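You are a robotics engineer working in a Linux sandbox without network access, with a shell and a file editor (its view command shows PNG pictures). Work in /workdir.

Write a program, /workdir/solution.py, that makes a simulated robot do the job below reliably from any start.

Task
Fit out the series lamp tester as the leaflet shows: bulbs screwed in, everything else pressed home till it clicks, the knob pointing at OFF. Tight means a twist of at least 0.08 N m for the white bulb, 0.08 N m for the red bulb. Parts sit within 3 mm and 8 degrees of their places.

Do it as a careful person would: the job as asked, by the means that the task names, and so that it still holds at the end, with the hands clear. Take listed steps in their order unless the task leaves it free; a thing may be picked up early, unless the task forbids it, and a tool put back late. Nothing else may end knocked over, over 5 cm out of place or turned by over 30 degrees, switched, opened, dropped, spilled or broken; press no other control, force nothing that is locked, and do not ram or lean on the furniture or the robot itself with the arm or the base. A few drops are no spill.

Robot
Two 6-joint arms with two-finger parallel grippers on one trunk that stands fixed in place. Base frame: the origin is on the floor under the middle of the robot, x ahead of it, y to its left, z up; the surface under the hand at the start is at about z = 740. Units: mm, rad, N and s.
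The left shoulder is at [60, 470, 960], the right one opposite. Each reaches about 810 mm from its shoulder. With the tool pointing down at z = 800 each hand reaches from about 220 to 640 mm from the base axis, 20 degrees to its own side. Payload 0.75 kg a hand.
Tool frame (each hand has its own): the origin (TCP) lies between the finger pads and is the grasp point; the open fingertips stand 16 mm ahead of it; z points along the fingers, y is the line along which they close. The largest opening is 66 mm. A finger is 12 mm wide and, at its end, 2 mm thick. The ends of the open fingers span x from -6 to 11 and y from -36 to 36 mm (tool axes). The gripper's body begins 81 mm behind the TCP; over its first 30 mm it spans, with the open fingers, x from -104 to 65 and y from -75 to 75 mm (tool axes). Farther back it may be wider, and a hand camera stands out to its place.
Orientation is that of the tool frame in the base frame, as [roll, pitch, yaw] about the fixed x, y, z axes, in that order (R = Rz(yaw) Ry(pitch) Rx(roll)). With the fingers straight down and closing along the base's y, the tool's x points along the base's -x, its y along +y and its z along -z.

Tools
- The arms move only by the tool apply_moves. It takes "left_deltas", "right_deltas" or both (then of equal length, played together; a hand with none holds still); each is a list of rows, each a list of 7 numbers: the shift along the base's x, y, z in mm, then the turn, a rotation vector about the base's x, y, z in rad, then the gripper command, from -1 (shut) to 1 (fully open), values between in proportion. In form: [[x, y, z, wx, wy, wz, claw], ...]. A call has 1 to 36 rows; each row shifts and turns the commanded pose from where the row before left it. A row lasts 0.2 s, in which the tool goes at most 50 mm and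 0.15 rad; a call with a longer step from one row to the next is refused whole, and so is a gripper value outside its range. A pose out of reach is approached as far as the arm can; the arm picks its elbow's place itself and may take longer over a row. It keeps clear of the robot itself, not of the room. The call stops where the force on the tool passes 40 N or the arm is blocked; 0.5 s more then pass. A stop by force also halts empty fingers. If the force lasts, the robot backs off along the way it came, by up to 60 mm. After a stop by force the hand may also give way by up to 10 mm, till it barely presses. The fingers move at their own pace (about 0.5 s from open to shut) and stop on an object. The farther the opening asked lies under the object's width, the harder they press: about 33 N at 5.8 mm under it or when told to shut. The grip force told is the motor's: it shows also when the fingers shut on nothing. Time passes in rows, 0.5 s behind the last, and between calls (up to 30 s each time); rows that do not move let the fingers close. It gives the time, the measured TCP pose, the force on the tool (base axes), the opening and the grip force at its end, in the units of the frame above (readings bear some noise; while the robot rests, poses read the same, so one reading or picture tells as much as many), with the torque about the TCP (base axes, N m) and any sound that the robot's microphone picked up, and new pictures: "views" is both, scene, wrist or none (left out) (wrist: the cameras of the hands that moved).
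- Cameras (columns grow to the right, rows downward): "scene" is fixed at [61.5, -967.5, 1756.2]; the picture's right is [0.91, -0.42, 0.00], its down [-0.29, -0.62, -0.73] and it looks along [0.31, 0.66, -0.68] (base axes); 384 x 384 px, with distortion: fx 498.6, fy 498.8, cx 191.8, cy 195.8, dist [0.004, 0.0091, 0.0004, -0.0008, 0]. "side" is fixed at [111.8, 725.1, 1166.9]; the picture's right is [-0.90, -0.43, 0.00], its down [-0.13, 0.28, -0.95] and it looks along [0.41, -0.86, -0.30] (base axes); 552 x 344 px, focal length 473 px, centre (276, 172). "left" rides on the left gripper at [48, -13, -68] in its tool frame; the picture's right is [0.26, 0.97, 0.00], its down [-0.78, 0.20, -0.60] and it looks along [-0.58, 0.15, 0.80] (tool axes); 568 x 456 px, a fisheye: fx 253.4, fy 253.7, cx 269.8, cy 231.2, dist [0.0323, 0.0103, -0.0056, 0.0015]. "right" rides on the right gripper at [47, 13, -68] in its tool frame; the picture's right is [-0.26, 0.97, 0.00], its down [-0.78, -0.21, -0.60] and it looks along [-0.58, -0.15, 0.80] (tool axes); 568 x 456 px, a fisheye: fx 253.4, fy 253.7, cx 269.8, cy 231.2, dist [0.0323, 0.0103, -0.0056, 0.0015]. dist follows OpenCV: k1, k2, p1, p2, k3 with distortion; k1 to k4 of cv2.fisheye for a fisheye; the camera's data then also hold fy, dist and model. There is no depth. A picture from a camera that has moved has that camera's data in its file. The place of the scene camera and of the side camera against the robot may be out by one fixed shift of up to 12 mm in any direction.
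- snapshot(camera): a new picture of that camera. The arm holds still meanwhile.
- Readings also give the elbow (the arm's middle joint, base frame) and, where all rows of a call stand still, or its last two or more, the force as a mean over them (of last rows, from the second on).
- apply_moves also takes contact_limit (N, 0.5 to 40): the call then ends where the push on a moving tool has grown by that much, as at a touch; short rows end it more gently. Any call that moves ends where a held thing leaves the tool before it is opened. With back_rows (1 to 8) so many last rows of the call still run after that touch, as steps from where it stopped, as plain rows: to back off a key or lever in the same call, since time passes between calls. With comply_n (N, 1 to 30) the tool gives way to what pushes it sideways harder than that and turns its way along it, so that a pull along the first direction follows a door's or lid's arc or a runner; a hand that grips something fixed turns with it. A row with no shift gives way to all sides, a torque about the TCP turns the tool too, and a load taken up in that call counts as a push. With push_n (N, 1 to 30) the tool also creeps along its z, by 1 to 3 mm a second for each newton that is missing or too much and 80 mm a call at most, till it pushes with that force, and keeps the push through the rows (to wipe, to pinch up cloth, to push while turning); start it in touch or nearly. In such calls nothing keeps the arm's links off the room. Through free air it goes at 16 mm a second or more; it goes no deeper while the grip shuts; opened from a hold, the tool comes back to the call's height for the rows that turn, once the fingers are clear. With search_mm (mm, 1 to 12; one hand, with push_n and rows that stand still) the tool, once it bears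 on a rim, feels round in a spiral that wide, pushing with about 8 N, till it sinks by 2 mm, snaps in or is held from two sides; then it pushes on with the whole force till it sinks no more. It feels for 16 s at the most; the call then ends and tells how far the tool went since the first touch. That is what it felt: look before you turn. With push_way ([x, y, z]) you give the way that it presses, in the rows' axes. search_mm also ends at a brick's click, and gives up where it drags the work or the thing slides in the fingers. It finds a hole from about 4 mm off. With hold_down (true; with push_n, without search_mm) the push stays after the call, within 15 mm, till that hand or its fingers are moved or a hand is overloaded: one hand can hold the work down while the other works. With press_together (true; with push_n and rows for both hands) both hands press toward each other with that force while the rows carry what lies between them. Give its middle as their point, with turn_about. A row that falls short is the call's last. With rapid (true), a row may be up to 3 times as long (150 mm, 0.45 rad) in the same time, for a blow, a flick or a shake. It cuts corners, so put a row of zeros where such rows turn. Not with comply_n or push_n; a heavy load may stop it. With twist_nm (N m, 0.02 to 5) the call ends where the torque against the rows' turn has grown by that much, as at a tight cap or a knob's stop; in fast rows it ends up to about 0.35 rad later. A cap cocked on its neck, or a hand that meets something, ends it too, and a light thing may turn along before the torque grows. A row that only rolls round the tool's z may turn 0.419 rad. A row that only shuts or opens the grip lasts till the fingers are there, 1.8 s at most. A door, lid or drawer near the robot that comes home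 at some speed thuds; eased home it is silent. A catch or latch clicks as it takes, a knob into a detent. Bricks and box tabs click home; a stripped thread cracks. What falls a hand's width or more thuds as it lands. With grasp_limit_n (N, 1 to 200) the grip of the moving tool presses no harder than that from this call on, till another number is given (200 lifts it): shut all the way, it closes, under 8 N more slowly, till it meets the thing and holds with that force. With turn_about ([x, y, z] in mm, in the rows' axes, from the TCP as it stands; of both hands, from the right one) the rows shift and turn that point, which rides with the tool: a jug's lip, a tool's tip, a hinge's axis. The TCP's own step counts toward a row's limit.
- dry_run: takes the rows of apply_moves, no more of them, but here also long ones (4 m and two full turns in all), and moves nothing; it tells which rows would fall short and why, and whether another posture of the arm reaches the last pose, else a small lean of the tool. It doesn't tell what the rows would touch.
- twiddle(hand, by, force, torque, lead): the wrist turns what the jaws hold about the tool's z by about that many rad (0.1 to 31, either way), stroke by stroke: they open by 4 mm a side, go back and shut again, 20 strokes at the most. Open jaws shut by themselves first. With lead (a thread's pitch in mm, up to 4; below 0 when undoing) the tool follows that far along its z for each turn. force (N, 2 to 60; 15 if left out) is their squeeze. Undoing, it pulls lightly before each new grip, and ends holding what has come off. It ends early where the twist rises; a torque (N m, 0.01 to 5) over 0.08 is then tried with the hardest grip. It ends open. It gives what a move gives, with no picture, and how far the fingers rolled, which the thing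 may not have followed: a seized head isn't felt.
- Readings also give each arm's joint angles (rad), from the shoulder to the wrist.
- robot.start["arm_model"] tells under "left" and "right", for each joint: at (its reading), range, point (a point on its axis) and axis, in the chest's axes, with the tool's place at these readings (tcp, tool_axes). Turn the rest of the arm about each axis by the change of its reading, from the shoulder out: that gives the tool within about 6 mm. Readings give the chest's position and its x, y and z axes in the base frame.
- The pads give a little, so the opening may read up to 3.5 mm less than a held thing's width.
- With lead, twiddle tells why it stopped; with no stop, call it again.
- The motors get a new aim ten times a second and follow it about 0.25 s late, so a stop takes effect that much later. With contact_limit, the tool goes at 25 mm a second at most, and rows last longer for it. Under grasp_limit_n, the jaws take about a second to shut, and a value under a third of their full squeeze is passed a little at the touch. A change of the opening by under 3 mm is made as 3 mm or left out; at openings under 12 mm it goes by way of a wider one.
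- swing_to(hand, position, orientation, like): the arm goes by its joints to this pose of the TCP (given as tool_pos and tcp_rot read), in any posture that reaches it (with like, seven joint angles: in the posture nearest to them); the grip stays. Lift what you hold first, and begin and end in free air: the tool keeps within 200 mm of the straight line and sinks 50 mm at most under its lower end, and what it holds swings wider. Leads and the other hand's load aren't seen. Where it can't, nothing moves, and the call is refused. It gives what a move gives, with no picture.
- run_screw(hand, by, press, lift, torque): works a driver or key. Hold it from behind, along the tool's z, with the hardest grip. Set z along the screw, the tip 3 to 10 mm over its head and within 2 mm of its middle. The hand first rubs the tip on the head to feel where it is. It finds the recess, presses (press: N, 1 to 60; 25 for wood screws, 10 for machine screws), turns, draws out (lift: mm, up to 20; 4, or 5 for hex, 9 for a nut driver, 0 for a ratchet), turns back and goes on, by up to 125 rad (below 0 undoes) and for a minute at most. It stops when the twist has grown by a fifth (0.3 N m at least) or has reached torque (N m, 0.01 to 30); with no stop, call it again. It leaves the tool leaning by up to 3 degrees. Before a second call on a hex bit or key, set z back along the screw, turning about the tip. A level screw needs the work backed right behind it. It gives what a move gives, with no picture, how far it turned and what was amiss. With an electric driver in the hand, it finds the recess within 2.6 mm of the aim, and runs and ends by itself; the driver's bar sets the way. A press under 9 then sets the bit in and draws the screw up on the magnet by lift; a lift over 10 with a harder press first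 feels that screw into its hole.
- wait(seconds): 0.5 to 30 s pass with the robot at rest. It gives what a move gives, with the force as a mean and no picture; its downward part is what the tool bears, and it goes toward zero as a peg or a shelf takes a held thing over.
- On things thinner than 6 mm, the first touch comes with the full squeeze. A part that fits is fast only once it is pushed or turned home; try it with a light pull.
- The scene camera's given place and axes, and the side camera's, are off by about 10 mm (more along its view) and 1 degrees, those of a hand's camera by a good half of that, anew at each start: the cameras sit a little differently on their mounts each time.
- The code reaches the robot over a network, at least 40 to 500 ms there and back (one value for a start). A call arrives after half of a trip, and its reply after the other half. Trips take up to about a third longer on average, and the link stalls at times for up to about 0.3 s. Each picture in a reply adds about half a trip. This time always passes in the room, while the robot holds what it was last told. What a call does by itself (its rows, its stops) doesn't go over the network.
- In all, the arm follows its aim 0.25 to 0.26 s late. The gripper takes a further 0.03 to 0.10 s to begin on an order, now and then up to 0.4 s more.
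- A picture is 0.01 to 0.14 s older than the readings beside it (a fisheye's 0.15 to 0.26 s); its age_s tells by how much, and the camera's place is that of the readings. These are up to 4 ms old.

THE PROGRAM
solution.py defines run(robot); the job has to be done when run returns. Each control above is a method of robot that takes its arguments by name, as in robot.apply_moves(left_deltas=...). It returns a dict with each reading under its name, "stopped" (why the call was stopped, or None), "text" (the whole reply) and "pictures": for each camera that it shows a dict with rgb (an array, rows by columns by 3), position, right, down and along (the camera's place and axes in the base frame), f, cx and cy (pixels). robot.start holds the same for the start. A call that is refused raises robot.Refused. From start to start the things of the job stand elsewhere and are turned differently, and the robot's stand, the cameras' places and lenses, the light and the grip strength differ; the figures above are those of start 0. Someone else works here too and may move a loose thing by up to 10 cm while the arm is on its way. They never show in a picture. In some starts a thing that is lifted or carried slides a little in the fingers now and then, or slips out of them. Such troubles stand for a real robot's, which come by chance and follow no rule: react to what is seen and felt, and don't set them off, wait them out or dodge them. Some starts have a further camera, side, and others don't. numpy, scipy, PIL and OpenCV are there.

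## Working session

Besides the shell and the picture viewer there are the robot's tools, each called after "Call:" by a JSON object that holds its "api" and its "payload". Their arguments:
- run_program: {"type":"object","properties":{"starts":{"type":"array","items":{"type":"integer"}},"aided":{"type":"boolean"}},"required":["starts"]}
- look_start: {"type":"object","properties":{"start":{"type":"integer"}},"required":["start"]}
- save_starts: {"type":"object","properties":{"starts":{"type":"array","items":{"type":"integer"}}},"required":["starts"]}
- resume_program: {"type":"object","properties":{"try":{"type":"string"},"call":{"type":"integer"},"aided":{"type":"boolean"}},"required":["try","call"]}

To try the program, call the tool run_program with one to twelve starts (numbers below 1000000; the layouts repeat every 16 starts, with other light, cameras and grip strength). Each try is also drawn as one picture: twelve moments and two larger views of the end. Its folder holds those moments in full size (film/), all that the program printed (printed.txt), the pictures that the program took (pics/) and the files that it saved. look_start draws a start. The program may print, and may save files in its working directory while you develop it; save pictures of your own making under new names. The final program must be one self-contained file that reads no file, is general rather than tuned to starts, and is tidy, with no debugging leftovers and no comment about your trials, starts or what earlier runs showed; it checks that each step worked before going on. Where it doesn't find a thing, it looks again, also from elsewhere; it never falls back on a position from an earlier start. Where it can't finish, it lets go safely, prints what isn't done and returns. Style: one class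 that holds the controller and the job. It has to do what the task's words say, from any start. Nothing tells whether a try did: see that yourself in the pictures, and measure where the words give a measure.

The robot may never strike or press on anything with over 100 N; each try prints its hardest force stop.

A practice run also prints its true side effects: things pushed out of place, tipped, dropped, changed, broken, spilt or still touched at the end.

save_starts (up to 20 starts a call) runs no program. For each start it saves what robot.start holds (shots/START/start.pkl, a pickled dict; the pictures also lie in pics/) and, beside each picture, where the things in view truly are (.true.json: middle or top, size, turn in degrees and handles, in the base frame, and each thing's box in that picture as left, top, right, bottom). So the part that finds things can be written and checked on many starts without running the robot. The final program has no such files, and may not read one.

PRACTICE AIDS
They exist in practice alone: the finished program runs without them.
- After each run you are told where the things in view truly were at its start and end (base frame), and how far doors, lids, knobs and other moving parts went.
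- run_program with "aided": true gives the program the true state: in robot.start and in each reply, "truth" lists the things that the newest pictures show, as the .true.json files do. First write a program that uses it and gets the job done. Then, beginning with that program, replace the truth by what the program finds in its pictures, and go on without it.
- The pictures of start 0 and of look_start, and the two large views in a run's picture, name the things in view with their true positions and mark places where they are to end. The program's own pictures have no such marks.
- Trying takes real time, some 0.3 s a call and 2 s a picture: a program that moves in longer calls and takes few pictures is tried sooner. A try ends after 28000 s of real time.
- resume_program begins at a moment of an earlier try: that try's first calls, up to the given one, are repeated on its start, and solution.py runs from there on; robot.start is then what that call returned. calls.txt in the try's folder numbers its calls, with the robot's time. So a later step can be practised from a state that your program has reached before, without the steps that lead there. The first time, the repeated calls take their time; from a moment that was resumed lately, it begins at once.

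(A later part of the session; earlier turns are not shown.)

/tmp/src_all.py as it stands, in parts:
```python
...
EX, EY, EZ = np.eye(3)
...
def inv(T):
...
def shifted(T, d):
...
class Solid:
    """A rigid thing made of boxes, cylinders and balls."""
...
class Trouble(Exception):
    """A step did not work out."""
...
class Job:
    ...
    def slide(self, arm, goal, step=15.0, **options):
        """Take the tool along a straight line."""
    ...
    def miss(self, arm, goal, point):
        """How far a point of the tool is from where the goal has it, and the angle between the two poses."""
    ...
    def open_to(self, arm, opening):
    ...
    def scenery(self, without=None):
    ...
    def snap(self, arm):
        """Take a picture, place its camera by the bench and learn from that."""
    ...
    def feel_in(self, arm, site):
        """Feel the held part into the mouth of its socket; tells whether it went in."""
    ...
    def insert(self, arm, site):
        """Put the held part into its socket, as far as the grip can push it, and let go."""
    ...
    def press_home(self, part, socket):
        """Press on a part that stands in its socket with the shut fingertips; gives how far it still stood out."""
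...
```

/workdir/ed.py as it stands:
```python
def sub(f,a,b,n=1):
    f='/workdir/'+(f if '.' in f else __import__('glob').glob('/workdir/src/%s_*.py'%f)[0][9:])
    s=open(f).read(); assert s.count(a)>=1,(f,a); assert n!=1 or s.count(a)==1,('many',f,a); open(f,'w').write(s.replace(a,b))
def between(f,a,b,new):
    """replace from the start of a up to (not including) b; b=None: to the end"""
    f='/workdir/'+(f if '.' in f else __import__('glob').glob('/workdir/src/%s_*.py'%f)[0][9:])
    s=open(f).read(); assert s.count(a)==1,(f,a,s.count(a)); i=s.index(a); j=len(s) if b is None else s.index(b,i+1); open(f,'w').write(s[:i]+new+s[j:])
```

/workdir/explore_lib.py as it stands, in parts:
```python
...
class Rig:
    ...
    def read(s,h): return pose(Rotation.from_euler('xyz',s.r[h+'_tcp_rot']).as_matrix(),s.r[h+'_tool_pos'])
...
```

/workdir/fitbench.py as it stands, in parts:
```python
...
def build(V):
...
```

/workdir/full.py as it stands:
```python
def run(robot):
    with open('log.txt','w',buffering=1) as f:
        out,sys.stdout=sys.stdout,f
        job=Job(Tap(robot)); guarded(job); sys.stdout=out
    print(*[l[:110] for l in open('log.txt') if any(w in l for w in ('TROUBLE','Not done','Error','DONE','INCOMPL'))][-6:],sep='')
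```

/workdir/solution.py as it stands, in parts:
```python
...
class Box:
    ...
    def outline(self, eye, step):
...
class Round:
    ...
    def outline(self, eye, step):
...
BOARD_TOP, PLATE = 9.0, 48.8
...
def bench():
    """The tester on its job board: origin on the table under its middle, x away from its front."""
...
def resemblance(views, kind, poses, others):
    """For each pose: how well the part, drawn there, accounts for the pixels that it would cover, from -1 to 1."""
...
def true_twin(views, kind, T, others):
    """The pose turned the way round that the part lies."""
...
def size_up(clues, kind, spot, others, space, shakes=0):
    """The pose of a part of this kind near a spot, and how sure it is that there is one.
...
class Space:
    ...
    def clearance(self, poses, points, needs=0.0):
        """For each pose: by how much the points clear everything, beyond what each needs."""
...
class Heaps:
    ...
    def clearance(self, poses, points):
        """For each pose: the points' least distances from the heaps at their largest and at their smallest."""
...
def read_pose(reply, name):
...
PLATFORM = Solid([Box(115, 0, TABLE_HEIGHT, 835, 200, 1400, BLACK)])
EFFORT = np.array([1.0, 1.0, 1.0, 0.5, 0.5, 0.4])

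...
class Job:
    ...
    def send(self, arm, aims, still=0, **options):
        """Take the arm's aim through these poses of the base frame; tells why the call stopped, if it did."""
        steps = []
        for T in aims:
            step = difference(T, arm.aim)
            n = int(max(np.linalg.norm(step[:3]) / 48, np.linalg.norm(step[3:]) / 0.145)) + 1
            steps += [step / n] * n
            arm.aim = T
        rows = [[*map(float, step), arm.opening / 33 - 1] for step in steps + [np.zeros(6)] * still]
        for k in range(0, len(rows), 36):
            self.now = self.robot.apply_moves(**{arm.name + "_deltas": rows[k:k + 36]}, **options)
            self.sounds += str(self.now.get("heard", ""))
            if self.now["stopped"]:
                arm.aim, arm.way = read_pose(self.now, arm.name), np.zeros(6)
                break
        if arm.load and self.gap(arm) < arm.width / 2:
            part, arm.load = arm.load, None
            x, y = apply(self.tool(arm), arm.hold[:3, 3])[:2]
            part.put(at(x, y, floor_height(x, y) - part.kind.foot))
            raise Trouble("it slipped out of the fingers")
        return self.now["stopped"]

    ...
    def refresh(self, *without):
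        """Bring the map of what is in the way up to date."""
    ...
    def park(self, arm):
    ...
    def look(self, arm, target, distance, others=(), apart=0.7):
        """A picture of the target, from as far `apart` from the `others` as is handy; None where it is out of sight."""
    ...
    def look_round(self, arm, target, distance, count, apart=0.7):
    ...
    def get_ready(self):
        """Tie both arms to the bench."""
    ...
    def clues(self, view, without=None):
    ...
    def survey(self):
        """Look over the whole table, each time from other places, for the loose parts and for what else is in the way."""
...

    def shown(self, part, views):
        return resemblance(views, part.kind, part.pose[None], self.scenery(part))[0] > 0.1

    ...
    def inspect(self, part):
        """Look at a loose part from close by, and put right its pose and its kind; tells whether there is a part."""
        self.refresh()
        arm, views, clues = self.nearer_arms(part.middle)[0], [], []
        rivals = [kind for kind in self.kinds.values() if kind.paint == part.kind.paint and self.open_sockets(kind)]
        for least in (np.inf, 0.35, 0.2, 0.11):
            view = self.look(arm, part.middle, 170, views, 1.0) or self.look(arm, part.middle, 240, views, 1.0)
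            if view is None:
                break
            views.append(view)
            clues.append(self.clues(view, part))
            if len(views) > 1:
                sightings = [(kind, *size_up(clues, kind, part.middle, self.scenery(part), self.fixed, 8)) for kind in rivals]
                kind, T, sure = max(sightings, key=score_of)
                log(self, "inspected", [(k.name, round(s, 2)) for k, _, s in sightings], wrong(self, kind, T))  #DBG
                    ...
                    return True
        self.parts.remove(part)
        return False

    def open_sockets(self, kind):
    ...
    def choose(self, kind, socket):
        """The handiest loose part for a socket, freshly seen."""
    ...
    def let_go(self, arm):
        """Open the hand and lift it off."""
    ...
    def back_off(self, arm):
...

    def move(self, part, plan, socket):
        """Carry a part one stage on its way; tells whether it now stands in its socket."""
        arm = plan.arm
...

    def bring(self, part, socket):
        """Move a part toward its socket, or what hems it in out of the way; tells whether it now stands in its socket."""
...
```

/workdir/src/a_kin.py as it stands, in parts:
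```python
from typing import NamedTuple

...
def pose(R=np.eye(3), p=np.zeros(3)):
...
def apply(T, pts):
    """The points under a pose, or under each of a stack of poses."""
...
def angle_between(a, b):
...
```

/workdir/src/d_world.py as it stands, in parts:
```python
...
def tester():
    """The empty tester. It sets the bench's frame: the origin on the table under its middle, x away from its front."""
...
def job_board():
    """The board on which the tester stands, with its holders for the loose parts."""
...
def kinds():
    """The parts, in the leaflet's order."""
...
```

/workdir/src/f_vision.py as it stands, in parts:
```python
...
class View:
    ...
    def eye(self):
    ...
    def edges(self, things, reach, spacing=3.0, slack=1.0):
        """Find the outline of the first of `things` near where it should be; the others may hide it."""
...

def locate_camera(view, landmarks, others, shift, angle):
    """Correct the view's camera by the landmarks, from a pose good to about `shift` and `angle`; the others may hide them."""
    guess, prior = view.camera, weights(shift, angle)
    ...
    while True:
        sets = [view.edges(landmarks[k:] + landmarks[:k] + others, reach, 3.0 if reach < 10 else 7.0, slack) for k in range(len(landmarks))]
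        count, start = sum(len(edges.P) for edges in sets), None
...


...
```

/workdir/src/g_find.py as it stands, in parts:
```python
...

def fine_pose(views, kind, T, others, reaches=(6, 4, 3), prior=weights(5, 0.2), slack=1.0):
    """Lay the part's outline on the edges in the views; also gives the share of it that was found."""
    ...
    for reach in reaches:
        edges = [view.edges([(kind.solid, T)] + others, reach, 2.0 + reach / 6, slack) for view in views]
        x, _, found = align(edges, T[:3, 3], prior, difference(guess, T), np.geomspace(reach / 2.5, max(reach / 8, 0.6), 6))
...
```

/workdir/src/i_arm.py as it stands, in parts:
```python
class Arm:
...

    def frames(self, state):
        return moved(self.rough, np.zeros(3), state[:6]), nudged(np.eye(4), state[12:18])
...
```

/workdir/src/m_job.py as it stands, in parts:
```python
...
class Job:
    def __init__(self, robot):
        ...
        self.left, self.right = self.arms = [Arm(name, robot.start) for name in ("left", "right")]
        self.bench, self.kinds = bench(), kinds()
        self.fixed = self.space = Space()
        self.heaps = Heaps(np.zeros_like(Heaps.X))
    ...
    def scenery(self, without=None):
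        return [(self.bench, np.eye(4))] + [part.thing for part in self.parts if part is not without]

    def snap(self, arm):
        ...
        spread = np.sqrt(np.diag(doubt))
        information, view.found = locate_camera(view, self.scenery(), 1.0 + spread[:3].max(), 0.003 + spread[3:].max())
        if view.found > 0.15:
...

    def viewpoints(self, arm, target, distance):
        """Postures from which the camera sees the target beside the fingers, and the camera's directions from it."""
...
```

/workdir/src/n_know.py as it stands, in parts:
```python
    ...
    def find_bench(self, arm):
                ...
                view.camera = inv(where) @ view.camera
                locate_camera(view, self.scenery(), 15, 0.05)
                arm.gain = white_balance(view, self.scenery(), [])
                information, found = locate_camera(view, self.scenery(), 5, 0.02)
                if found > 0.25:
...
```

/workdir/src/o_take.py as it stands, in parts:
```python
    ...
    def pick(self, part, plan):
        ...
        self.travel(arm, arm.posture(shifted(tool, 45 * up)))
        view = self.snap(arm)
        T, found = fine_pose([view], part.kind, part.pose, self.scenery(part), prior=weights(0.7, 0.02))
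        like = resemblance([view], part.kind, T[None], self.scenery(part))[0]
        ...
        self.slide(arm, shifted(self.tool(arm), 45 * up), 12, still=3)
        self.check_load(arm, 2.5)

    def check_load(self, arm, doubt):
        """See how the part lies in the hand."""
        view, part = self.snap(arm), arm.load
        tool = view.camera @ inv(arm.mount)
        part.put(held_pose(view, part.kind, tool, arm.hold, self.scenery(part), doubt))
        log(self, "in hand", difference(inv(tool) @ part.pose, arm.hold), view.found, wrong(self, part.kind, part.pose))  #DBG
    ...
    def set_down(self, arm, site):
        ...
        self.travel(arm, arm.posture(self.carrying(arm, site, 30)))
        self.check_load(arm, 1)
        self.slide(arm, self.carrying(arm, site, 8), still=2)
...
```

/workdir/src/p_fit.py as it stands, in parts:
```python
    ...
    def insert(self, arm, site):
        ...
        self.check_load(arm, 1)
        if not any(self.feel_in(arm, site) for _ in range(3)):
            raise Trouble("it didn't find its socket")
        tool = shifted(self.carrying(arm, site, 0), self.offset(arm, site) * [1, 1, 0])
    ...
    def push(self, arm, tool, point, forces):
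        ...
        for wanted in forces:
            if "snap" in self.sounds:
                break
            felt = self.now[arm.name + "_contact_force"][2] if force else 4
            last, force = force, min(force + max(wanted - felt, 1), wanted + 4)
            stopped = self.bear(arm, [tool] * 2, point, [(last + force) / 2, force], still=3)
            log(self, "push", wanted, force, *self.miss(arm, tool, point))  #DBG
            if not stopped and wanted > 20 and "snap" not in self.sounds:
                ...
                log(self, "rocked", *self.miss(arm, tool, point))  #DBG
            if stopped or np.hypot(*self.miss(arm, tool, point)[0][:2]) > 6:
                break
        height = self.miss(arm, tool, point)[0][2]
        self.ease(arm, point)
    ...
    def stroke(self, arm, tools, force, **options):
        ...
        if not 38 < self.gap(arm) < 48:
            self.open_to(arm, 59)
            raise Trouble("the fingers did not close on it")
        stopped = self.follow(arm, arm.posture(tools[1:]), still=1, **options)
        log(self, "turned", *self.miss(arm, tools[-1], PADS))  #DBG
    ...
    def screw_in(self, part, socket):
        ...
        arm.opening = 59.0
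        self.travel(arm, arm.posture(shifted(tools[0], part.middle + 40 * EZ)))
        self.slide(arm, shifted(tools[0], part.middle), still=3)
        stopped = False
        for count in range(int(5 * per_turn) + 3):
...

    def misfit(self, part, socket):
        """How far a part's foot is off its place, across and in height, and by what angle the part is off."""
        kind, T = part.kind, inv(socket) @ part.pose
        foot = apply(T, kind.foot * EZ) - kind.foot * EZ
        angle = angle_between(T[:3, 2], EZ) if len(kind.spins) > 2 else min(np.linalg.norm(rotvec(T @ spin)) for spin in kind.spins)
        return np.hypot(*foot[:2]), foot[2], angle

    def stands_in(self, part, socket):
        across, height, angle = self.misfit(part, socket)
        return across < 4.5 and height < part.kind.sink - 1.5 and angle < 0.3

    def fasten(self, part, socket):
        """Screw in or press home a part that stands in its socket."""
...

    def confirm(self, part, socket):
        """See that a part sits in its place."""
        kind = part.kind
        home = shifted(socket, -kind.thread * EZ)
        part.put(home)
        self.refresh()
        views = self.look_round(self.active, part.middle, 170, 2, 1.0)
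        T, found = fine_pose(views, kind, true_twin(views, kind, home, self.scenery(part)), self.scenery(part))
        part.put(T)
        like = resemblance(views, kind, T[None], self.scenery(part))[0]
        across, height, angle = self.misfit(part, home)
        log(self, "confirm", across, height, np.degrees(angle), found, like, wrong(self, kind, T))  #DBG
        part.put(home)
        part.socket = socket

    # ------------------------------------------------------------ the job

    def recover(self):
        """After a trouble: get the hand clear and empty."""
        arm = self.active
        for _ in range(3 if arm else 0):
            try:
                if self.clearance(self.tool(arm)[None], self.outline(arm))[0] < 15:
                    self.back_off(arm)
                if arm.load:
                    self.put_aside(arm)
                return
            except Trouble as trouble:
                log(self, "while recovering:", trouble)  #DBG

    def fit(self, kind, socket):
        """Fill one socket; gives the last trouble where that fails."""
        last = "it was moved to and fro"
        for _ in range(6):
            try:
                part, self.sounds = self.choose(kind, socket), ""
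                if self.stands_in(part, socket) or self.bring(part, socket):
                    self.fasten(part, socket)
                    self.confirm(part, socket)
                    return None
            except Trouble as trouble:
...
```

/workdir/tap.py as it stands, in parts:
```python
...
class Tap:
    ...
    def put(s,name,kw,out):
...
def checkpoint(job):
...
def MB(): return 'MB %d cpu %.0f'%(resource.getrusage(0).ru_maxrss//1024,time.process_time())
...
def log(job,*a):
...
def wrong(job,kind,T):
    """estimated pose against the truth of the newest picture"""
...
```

```bash
cd /workdir; sed -i -E 's/def fine_pose\(views, kind, T/def fine_pose(views, solid, T/; s/edges = \[view.edges\(\[\(kind.solid, T\)\] \+ others, reach, 2.0/edges = [view.edges([(solid, T)] + others, reach, 2.0/; s/fine_pose\((views|\[view\]), (part\.)?kind, /fine_pose(\1, \2kind.solid, /' src/*.py; sed -i 's/"""Lay the part.s outline on the edges in the views; also/"""Lay a thing'"'"'s outline on the edges in the views; also/' src/g_find.py; grep -n "fine_pose" src/*.py | cut -c1-140; python3 y5.py 39 100 900 | awk 'NR%2==0'
```

```text
src/g_find.py:162:def fine_pose(views, solid, T, others, reaches=(6, 4, 3), prior=weights(5, 0.2), slack=1.0):
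src/g_find.py:221:        T, _ = fine_pose(views, kind.solid, T, others, reaches, weights(5, 0.4))
src/g_find.py:222:        T, found = fine_pose(views, kind.solid, true_twin(views, kind, T, others), others, (4, 3))
src/g_find.py:265:        T, found = fine_pose([view], kind.solid, T, others, reaches, prior, 2.0)
src/o_take.py:66:        T, found = fine_pose([view], part.kind.solid, part.pose, self.scenery(part), prior=weights(0.7, 0.02))
src/p_fit.py:142:            T, found = fine_pose([view], kind.solid, part.pose, self.scenery(part), prior=weights(np.array([1, 1, 3]), 0.02
src/p_fit.py:185:        T, found = fine_pose(views, kind.solid, true_twin(views, kind, home, self.scenery(part)), self.scenery(part))
116 look cam [-0.4 -0.   0.5] 0.68 0.50 [-0.1  0.2] 0.07 ([560.0, -15.0], -90.0) 0.14
143 press cam [-0.   0.9  0.3] 0.71 0.48 [-0.3  0.7] 0.06 ([560.0, -15.0], -90.0) 0.10
255 look cam [-0.2  0.6  0.4] 0.68 0.54 [-0.4  0.5] 0.06 ([560.0, -15.0], -90.0) 0.05
285 press cam [-0.1  0.4  0.1] 0.62 0.52 [-0.1  0.4] 0.0 ([561.0, -15.0], -90.0) 0.09
297 look cam [ 0.1 -0.   0.4] 0.52 0.37 [0.6 0.5] -0.13 ([561.0, -14.0], -90.0) 0.12
323 look cam [-0.2 -0.1  0.2] 0.58 0.52 [-0.2  0.1] 0.05 ([561.0, -14.0], -90.0) 0.06
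359 look cam [-0.6  1.3  0.8] 0.63 0.62 [-0.5  1.5] 0.07 ([561.0, -14.0], -90.0) 0.12
406 press cam [-0.   0.1  0.2] 0.55 0.52 [0.2 0.2] 0.1 ([561.0, -14.0], -90.0) 0.06
419 look cam [0.3 0.  0.3] 0.59 0.46 [0.8 0.7] 0.04 ([561.0, -14.0], -90.0) 0.06
453 look cam [-0.1  0.3  0.2] 0.65 0.51 [0.3 0.3] 0.08 ([561.0, -14.0], -90.0) 0.06
486 press cam [ 0.  -0.   0.8] 0.56 0.57 [0.3 0.1] -0.17 ([561.0, -14.0], -90.0) 0.07
497 look cam [-0.7  0.  -0.1] 0.64 0.57 [-0.9 -0.1] 0.07 ([561.0, -14.0], -90.0) 0.10
531 look cam [ 0.  -0.4  1. ] 0.48 0.59 [ 0.3 -0.1] -0.1 ([561.0, -14.0], -90.0) 0.11
560 press cam [ 0.2 -0.4  0.5] 0.56 0.55 [ 0.  -0.6] -0.08 ([561.0, -14.0], -90.0) 0.07
573 look cam [-0.7 -1.2  0.4] 0.70 0.57 [-0.5 -1. ] -0.02 ([561.0, -14.0], -90.0) 0.13
619 screw cam [-0.4  0.2  0.4] 0.62 0.48 [0.3 0.6] 0.28 ([561.0, -14.0], -90.0) 0.11
632 screw cam [-0.8  0.5  0.4] 0.62 0.47 [-0.3  1. ] 0.59 ([560.0, -13.0], -90.0) 0.09
643 screw cam [-0.7  0.5  0.1] 0.42 0.54 [-0.5  0.5] 0.42 ([560.0, -13.0], -89.0) 0.11
653 screw cam [-0.8  0.5  0. ] 0.38 0.55 [-0.9  0.5] 0.42 ([559.0, -13.0], -89.0) 0.11
663 screw cam [-0.8  0.5 -0.1] 0.35 0.53 [-1.   0.5] 0.41 ([559.0, -13.0], -89.0) 0.11
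674 screw cam [-0.6  0.2 -0.4] 0.22 0.49 [-1.3 -0.1] 0.49 ([559.0, -13.0], -89.0) 0.11
684 screw cam [-0.1  0.2  0.2] 0.13 0.53 [-0.2  0.3] 0.59 ([558.0, -12.0], -89.0) 0.11
694 screw cam [-0.   0.   0.1] 0.13 0.53 [-0.2 -0. ] 0.61 ([558.0, -12.0], -89.0) 0.11
706 screw cam [-0.1  0.  -0.1] 0.14 0.50 [-0.  -0.3] 0.53 ([558.0, -12.0], -89.0) 0.11
717 look cam [-0.1  0.3  0.1] 0.33 0.57 [ 0.2 -0.3] 0.6 ([558.0, -12.0], -89.0) 0.13
748 screw cam [-0.2  0.1  0.2] 0.22 0.46 [0.7 0.9] 0.77 ([557.0, -11.0], -88.0) 0.05
760 screw cam [-0.1  0.1  0.1] 0.22 0.42 [0.3 1.4] 1.42 ([556.0, -11.0], -88.0) 0.05
779 screw cam [-0.   0.1  0.3] 0.18 0.38 [0.1 0.8] 0.75 ([555.0, -10.0], -87.0) 0.05
789 screw cam [0.  0.1 0.2] 0.18 0.41 [0.5 0.5] 0.52 ([555.0, -10.0], -87.0) 0.05
799 screw cam [-0.   0.1  0.3] 0.17 0.44 [0.1 0.5] 0.48 ([554.0, -10.0], -87.0) 0.05
809 screw cam [-0.1  0.3  0.3] 0.17 0.45 [0.3 0.3] 0.4 ([554.0, -10.0], -87.0) 0.05
820 screw cam [-0.3  0.3  0.2] 0.17 0.46 [0.4 0.4] 0.5 ([554.0, -10.0], -87.0) 0.05
829 look cam [-0.7 -0.2  0.1] 0.11 0.49 [ 0.4 -0.5] 0.46 ([554.0, -10.0], -87.0) 0.07
```

```bash
cd /workdir; cat > /tmp/e2.py <<'E'
import sys; sys.path.insert(0,'/workdir')
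from ed import *
sub('f','''def locate_camera(view, landmarks, others, shift, angle):
    """Correct the view's camera by the landmarks, from a pose good to about `shift` and `angle`; the others may hide them."""''','''def locate_camera(view, things, landmarks, shift, angle):
    """Correct the view's camera by so many of the first `things`, from a pose good to about `shift` and `angle`."""''')
sub('f','''view.edges(landmarks[k:] + landmarks[:k] + others, reach, 3.0 if reach < 10 else 7.0, slack) for k in range(len(landmarks))]''','''view.edges(things[k:] + things[:k], reach, 3.0 if reach < 10 else 7.0, slack) for k in range(landmarks)]''')
sub('m','''        self.bench, self.kinds = bench(), kinds()
''','''        self.fixtures, self.landmarks = [(tester(), np.eye(4)), (job_board(), np.eye(4))], 2
        self.bench, self.kinds = Solid([piece for solid, _ in self.fixtures for piece in solid.pieces]), kinds()
''')
sub('m','''        return [(self.bench, np.eye(4))] + [part.thing''','''        return self.fixtures + [part.thing''')
sub('m','''locate_camera(view, self.scenery(), 1.0 + spread''','''locate_camera(view, self.scenery(), self.landmarks, 1.0 + spread''')
sub('m','''    def viewpoints(self''','''    def sight_tester(self, arm):
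        """A picture from right over the tester, in which it has to be where it is thought to be."""
        view = self.snap(arm)
        if view.found < 0.15:
            raise Trouble("the tester is not where it was")
        return view

    def allow_for_sliding(self):
        """The tester may have slid on its board, which is then no landmark any more."""
        self.landmarks = 1
        for arm in self.arms:
            arm.loosen()

    def viewpoints(self''')
sub('n','locate_camera(view, self.scenery(), 15, 0.05)','locate_camera(view, self.scenery(), self.landmarks, 15, 0.05)')
sub('n','locate_camera(view, self.scenery(), 5, 0.02)','locate_camera(view, self.scenery(), self.landmarks, 5, 0.02)')
sub('i','''    def frames(self, state):''','''    def loosen(self):
        self.doubt = self.doubt + np.diag(np.r_[1, 1, 0, 0, 0, 0.006 ** 2, np.zeros(18)])

    def frames(self, state):''')
sub('o','''    def check_load(self, arm, doubt):
        """See how the part lies in the hand."""
        view, part = self.snap(arm), arm.load
        tool = view.camera @ inv(arm.mount)
''','''    def check_load(self, arm, view, doubt=1.0):
        """See how the part lies in the hand."""
        part, tool = arm.load, view.camera @ inv(arm.mount)
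''')
sub('o','self.check_load(arm, 2.5)','self.check_load(arm, self.snap(arm), 2.5)')
sub('o','self.check_load(arm, 1)','self.check_load(arm, self.snap(arm))')
sub('p','self.check_load(arm, 1)','self.check_load(arm, self.sight_tester(arm))',2)
sub('p','''        if not any(self.feel_in(arm, site) for _ in range(3)):
''','''        if not any(self.feel_in(arm, site) for _ in range(2)):
''')
sub('p','''            if stopped or np.hypot(*self.miss(arm, tool, point)[0][:2]) > 6:
                break
''','''            off = self.miss(arm, tool, point)[0]
            if stopped or np.hypot(*off[:2]) > 6 or off[2] < -3.5:
                break
''')
sub('p','''        self.snap(arm)
        self.slide(arm, shifted(tool, (proud + 7) * EZ), still=2)''','''        self.sight_tester(arm)
        self.slide(arm, shifted(tool, (proud + 7) * EZ), still=2)''')
sub('p','''        self.open_to(arm, 59)
        done =''','''        self.open_to(arm, 59)
        self.allow_for_sliding()
        done =''')
sub('p','''part.middle + 40 * EZ)))
''','''part.middle + 40 * EZ)))
        self.sight_tester(arm)
''')
sub('p','''            view = self.snap(arm)
            T, found = fine_pose([view], kind.solid, part.pose''','''            view = self.sight_tester(arm)
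            T, found = fine_pose([view], kind.solid, part.pose''')
sub('p','''            if "snap" in self.sounds:
                return
            height = self.press_home(part, socket)
''','''            if "snap" in self.sounds:
                return
            height = self.press_home(part, socket)
            if height < -3.5:
                break
''')
E
python3 /tmp/e2.py; grep -n "bench()" *.py | head -20
```

```text
solution.py:411:def bench():
solution.py:1380:        self.bench, self.kinds = bench(), kinds()
t10.py:4:B=bench(); L=Lens(S[0][2]); names='CREAM CASE BOARD WOOD RED BLACK CHINA YELLOW BLUE GREEN GREY BRASS STEEL SLOT ORANGE TABLE MAT SHELL'.split()
t11.py:10:G=pose(rot_z(-0.006),[0,0,47])@pose(None,[-3,2,0]); Ts=[G@T for T in Ts]; B=bench(); out=[];t=time.time()
t13.py:2:B=bench()
t17.py:2:B=bench(); np.set_printoptions(precision=0)
t18.py:3:B=bench(); K=kinds()
t21.py:2:B=bench(); K=kinds(); SC=[(B,np.eye(4))]
t9.py:4:B=bench(); L=Lens(S[0][2]); o=[]
u2.py:7:B=bench(); SC=[(B,np.eye(4))]
y4.py:8:            T,_=fine_pose([v],K,p[1],[(bench(),np.eye(4))])
```

```bash
cd /workdir; cat > /tmp/e3.py <<'E'
import sys; sys.path.insert(0,'/workdir')
from ed import *
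between('n','        for least in (np.inf, 0.35, 0.2, 0.11):','        self.parts.remove(part)','''        last = np.inf
        for least in (np.inf, 0.35, 0.2, 0.2):
            view = self.look(arm, part.middle, 170, views, 1.0) or self.look(arm, part.middle, 240, views, 1.0)
            if view is None:
                break
            views.append(view)
            clues.append(self.clues(view, part))
            sightings = [(kind, *size_up(clues, kind, part.middle, self.scenery(part), self.fixed, 8)) for kind in rivals]
            kind, T, sure = max(sightings, key=score_of)
            if T is None:
                continue
            log(self, "inspected", [(k.name, round(float(s), 2)) for k, _, s in sightings], wrong(self, kind, T))  #DBG
            ends = apply(T, np.outer((kind.foot, kind.top), EZ))
            if sure > least or sure > 0.1 and np.abs(ends - last).max() < 2.5:
                part.kind, part.inspected = kind, True
                part.put(T)
                return True
            last = ends
''')
between('p','    def misfit(','    def fasten(','''    def misfit(self, part, socket):
        """How far a part's foot is off its place, across and in height, and by what angles it leans and is turned."""
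        kind, T = part.kind, inv(socket) @ part.pose
        foot, turns = apply(T, kind.foot * EZ) - kind.foot * EZ, T @ kind.spins
        return np.hypot(*foot[:2]), foot[2], angle_between(T[:3, 2], EZ), np.abs(np.arctan2(turns[:, 1, 0], turns[:, 0, 0])).min()

    def stands_in(self, part, socket):
        return np.less(self.misfit(part, socket), (4.5, part.kind.sink - 1.5, 0.3, MOST_TURN)).all()

''')
between('p','    def confirm(',None,'''    def confirm(self, part, socket):
        """See that a part sits in its place."""
        kind, home, views = part.kind, shifted(socket, -part.kind.thread * EZ), []
        for _ in range(4):
            part.put(home)
            self.refresh()
            views += filter(None, [self.look(self.active, part.middle, 170, views, 1.0)])
            if len(views) > 1:
                others = self.scenery(part)
                T, found = fine_pose(views, kind.solid, true_twin(views, kind, home, others), others)
                part.put(T)
                log(self, "confirm", np.array(self.misfit(part, home)) * [1, 1, 57, 57], found, resemblance(views, kind, T[None], others)[0], wrong(self, kind, T))  #DBG
                if found > 0.12 and self.shown(part, views, -0.1) and np.less(self.misfit(part, home), (3, 3, 0.2, MOST_TURN)).all():
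                    part.put(home)
                    part.socket = socket
                    return
        raise Trouble("it doesn't sit in its place")

    # ------------------------------------------------------------ the job

    def recover(self):
        """After a trouble: get the hand clear and empty."""
        arm = self.active
        for put_down in (self.put_aside, self.put_aside, self.lower, self.let_go) if arm else ():
            try:
                if self.clearance(self.tool(arm)[None], self.outline(arm))[0] < 15 and put_down != self.let_go:
                    self.back_off(arm)
                if arm.load:
                    put_down(arm)
                return
            except Trouble as trouble:
                log(self, "while recovering:", trouble)  #DBG
                continue

    def fit(self, kind, socket):
        """Fill one socket."""
        troubles = []
        for _ in range(16):
            try:
                part, self.sounds = self.choose(kind, socket), ""
                if self.stands_in(part, socket) or self.bring(part, socket):
                    self.fasten(part, socket)
                    return self.confirm(part, socket)
            except Trouble as trouble:
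                log(self, "TROUBLE", trouble)  #DBG
                troubles.append(trouble)
                if len(troubles) == 8:
                    break
                self.recover()
        raise Trouble(f"the {kind.name} could not be fitted: " + ", ".join(dict.fromkeys(map(str, troubles))))

    def look_over(self):
        """Tell whether all that was fitted is still there; what isn't counts as loose again."""
        self.refresh()
        views = self.look_round(self.active, (0, 0, PLATE), 290, 3)
        gone = [part for part in self.parts if not self.shown(part, views, -0.25)]
        log(self, "looked over", np.array([resemblance(views, p.kind, p.pose[None], self.scenery(p))[0] for p in self.parts]))  #DBG
        for part in gone:
            part.socket = None
        return not gone

    def fit_out(self):
        """Fit the parts in the leaflet's order."""
        if not self.surveys:  #DBG
            self.get_ready()  #DBG
            self.survey()  #DBG
        #REAL self.get_ready()
        #REAL self.survey()
        for _ in range(3):
            for kind in self.kinds.values():
                for socket in self.open_sockets(kind):
                    checkpoint(self)  #DBG
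                    print("==", kind.name, socket[:2, 3], MB())  #DBG
                    self.fit(kind, socket)
            if self.look_over():
                return

    def work(self):
        """Do the job, leave the hands empty and clear, and tell what isn't done."""
        try:
            self.fit_out()
        except Trouble as trouble:
            print(f"Stopped: {trouble}.")
        finally:
            self.recover()
            with suppress(Trouble):
                self.park(self.active or self.left)
            undone = [kind.name for kind in self.kinds.values() for _ in self.open_sockets(kind)]
            print("Not done: " + ", ".join(undone) if undone else "The tester is fitted out.")
''')
sub('a','from typing import','from contextlib import suppress\nfrom typing import')
sub('m','''EFFORT = ''','''MOST_TURN = 0.135
EFFORT = ''')
sub('m','''            self.now = self.robot.apply_moves(**{arm.name + "_deltas": rows[k:k + 36]}, **options)
''','''            try:
                self.now = self.robot.apply_moves(**{arm.name + "_deltas": rows[k:k + 36]}, **options)
            except self.robot.Refused as refusal:
                arm.aim = read_pose(self.now, arm.name)
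                raise Trouble(f"a move was refused ({refusal})") from refusal
''')
sub('n','''    def shown(self, part, views):
        return resemblance(views, part.kind, part.pose[None], self.scenery(part))[0] > 0.1''','''    def shown(self, part, views, least=0.1):
        return resemblance(views, part.kind, part.pose[None], self.scenery(part))[0] > least''')
sub('o','''    def move(self, part, plan, socket):''','''    def lower(self, arm):
        """Set the held part down on whatever is right under it."""
        tools = shifted(self.tool(arm), np.outer(np.arange(0, -400, -2), EZ))
        self.slide(arm, tools[(self.space.clearance(tools, self.outline(arm)) > 2).argmin()], still=2)
        self.let_go(arm)

    def move(self, part, plan, socket):''')
sub('p','''        if not any(self.feel_in(arm, site) for _ in range(2)):
''','''        if not any(self.feel_in(arm, site) for _ in range(2)):
            self.allow_for_sliding()
''')
open('/workdir/src/z_run.py','w').write('''

def run(robot):
    Job(robot).work()
''')
s=open('/workdir/src/a_kin.py').read()
open('/workdir/src/a_kin.py','w').write('''"""Fits out the series lamp tester: lens, knob, links, fuses, capacitors and bulbs, in the leaflet's order.

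The hands' cameras tie each arm to a model of the tester, and find the loose parts by their paints and outlines. Each part
is taken (and set down on the way, where it lies the wrong way round), felt into its socket, and pressed till it clicks
or screwed till it is tight. Lengths are in mm, angles in rad, forces in N."""
'''+s)
E
python3 /tmp/e3.py; cat > build.sh <<'E'
#!/bin/bash
# build.sh [tail]: with a tail, the dev build (src + tap + tail); without, the final program
cd /workdir
if [ -n "$1" ]; then cat src/[a-y]_*.py tap.py $1 > solution.py
else cat src/[a-z]_*.py | grep -v '#DBG' | sed 's/#REAL //; s/except Trouble as trouble:  #ANON/except Trouble:/' > solution.py; fi
python3 -m py_compile solution.py && wc -l solution.py
E
sed -i '0,/XXXX/s/XXXX//' src/p_fit.py; python3 - <<'E'
import sys; sys.path.insert(0,'/workdir')
from ed import *
sub('p','''            except Trouble as trouble:
                log(self, "while recovering:", trouble)  #DBG''','''            except Trouble as trouble:  #ANON
                log(self, "while recovering:", trouble)  #DBG''')
E
./build.sh; python3 -m pyflakes solution.py 2>/dev/null | head; ./build.sh full.py; df -h /workdir | tail -1; du -sh runs
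```

```text
2238 solution.py
2332 solution.py
/dev/vda        252G  5.5G   76G   7% /
4.0G	runs
```

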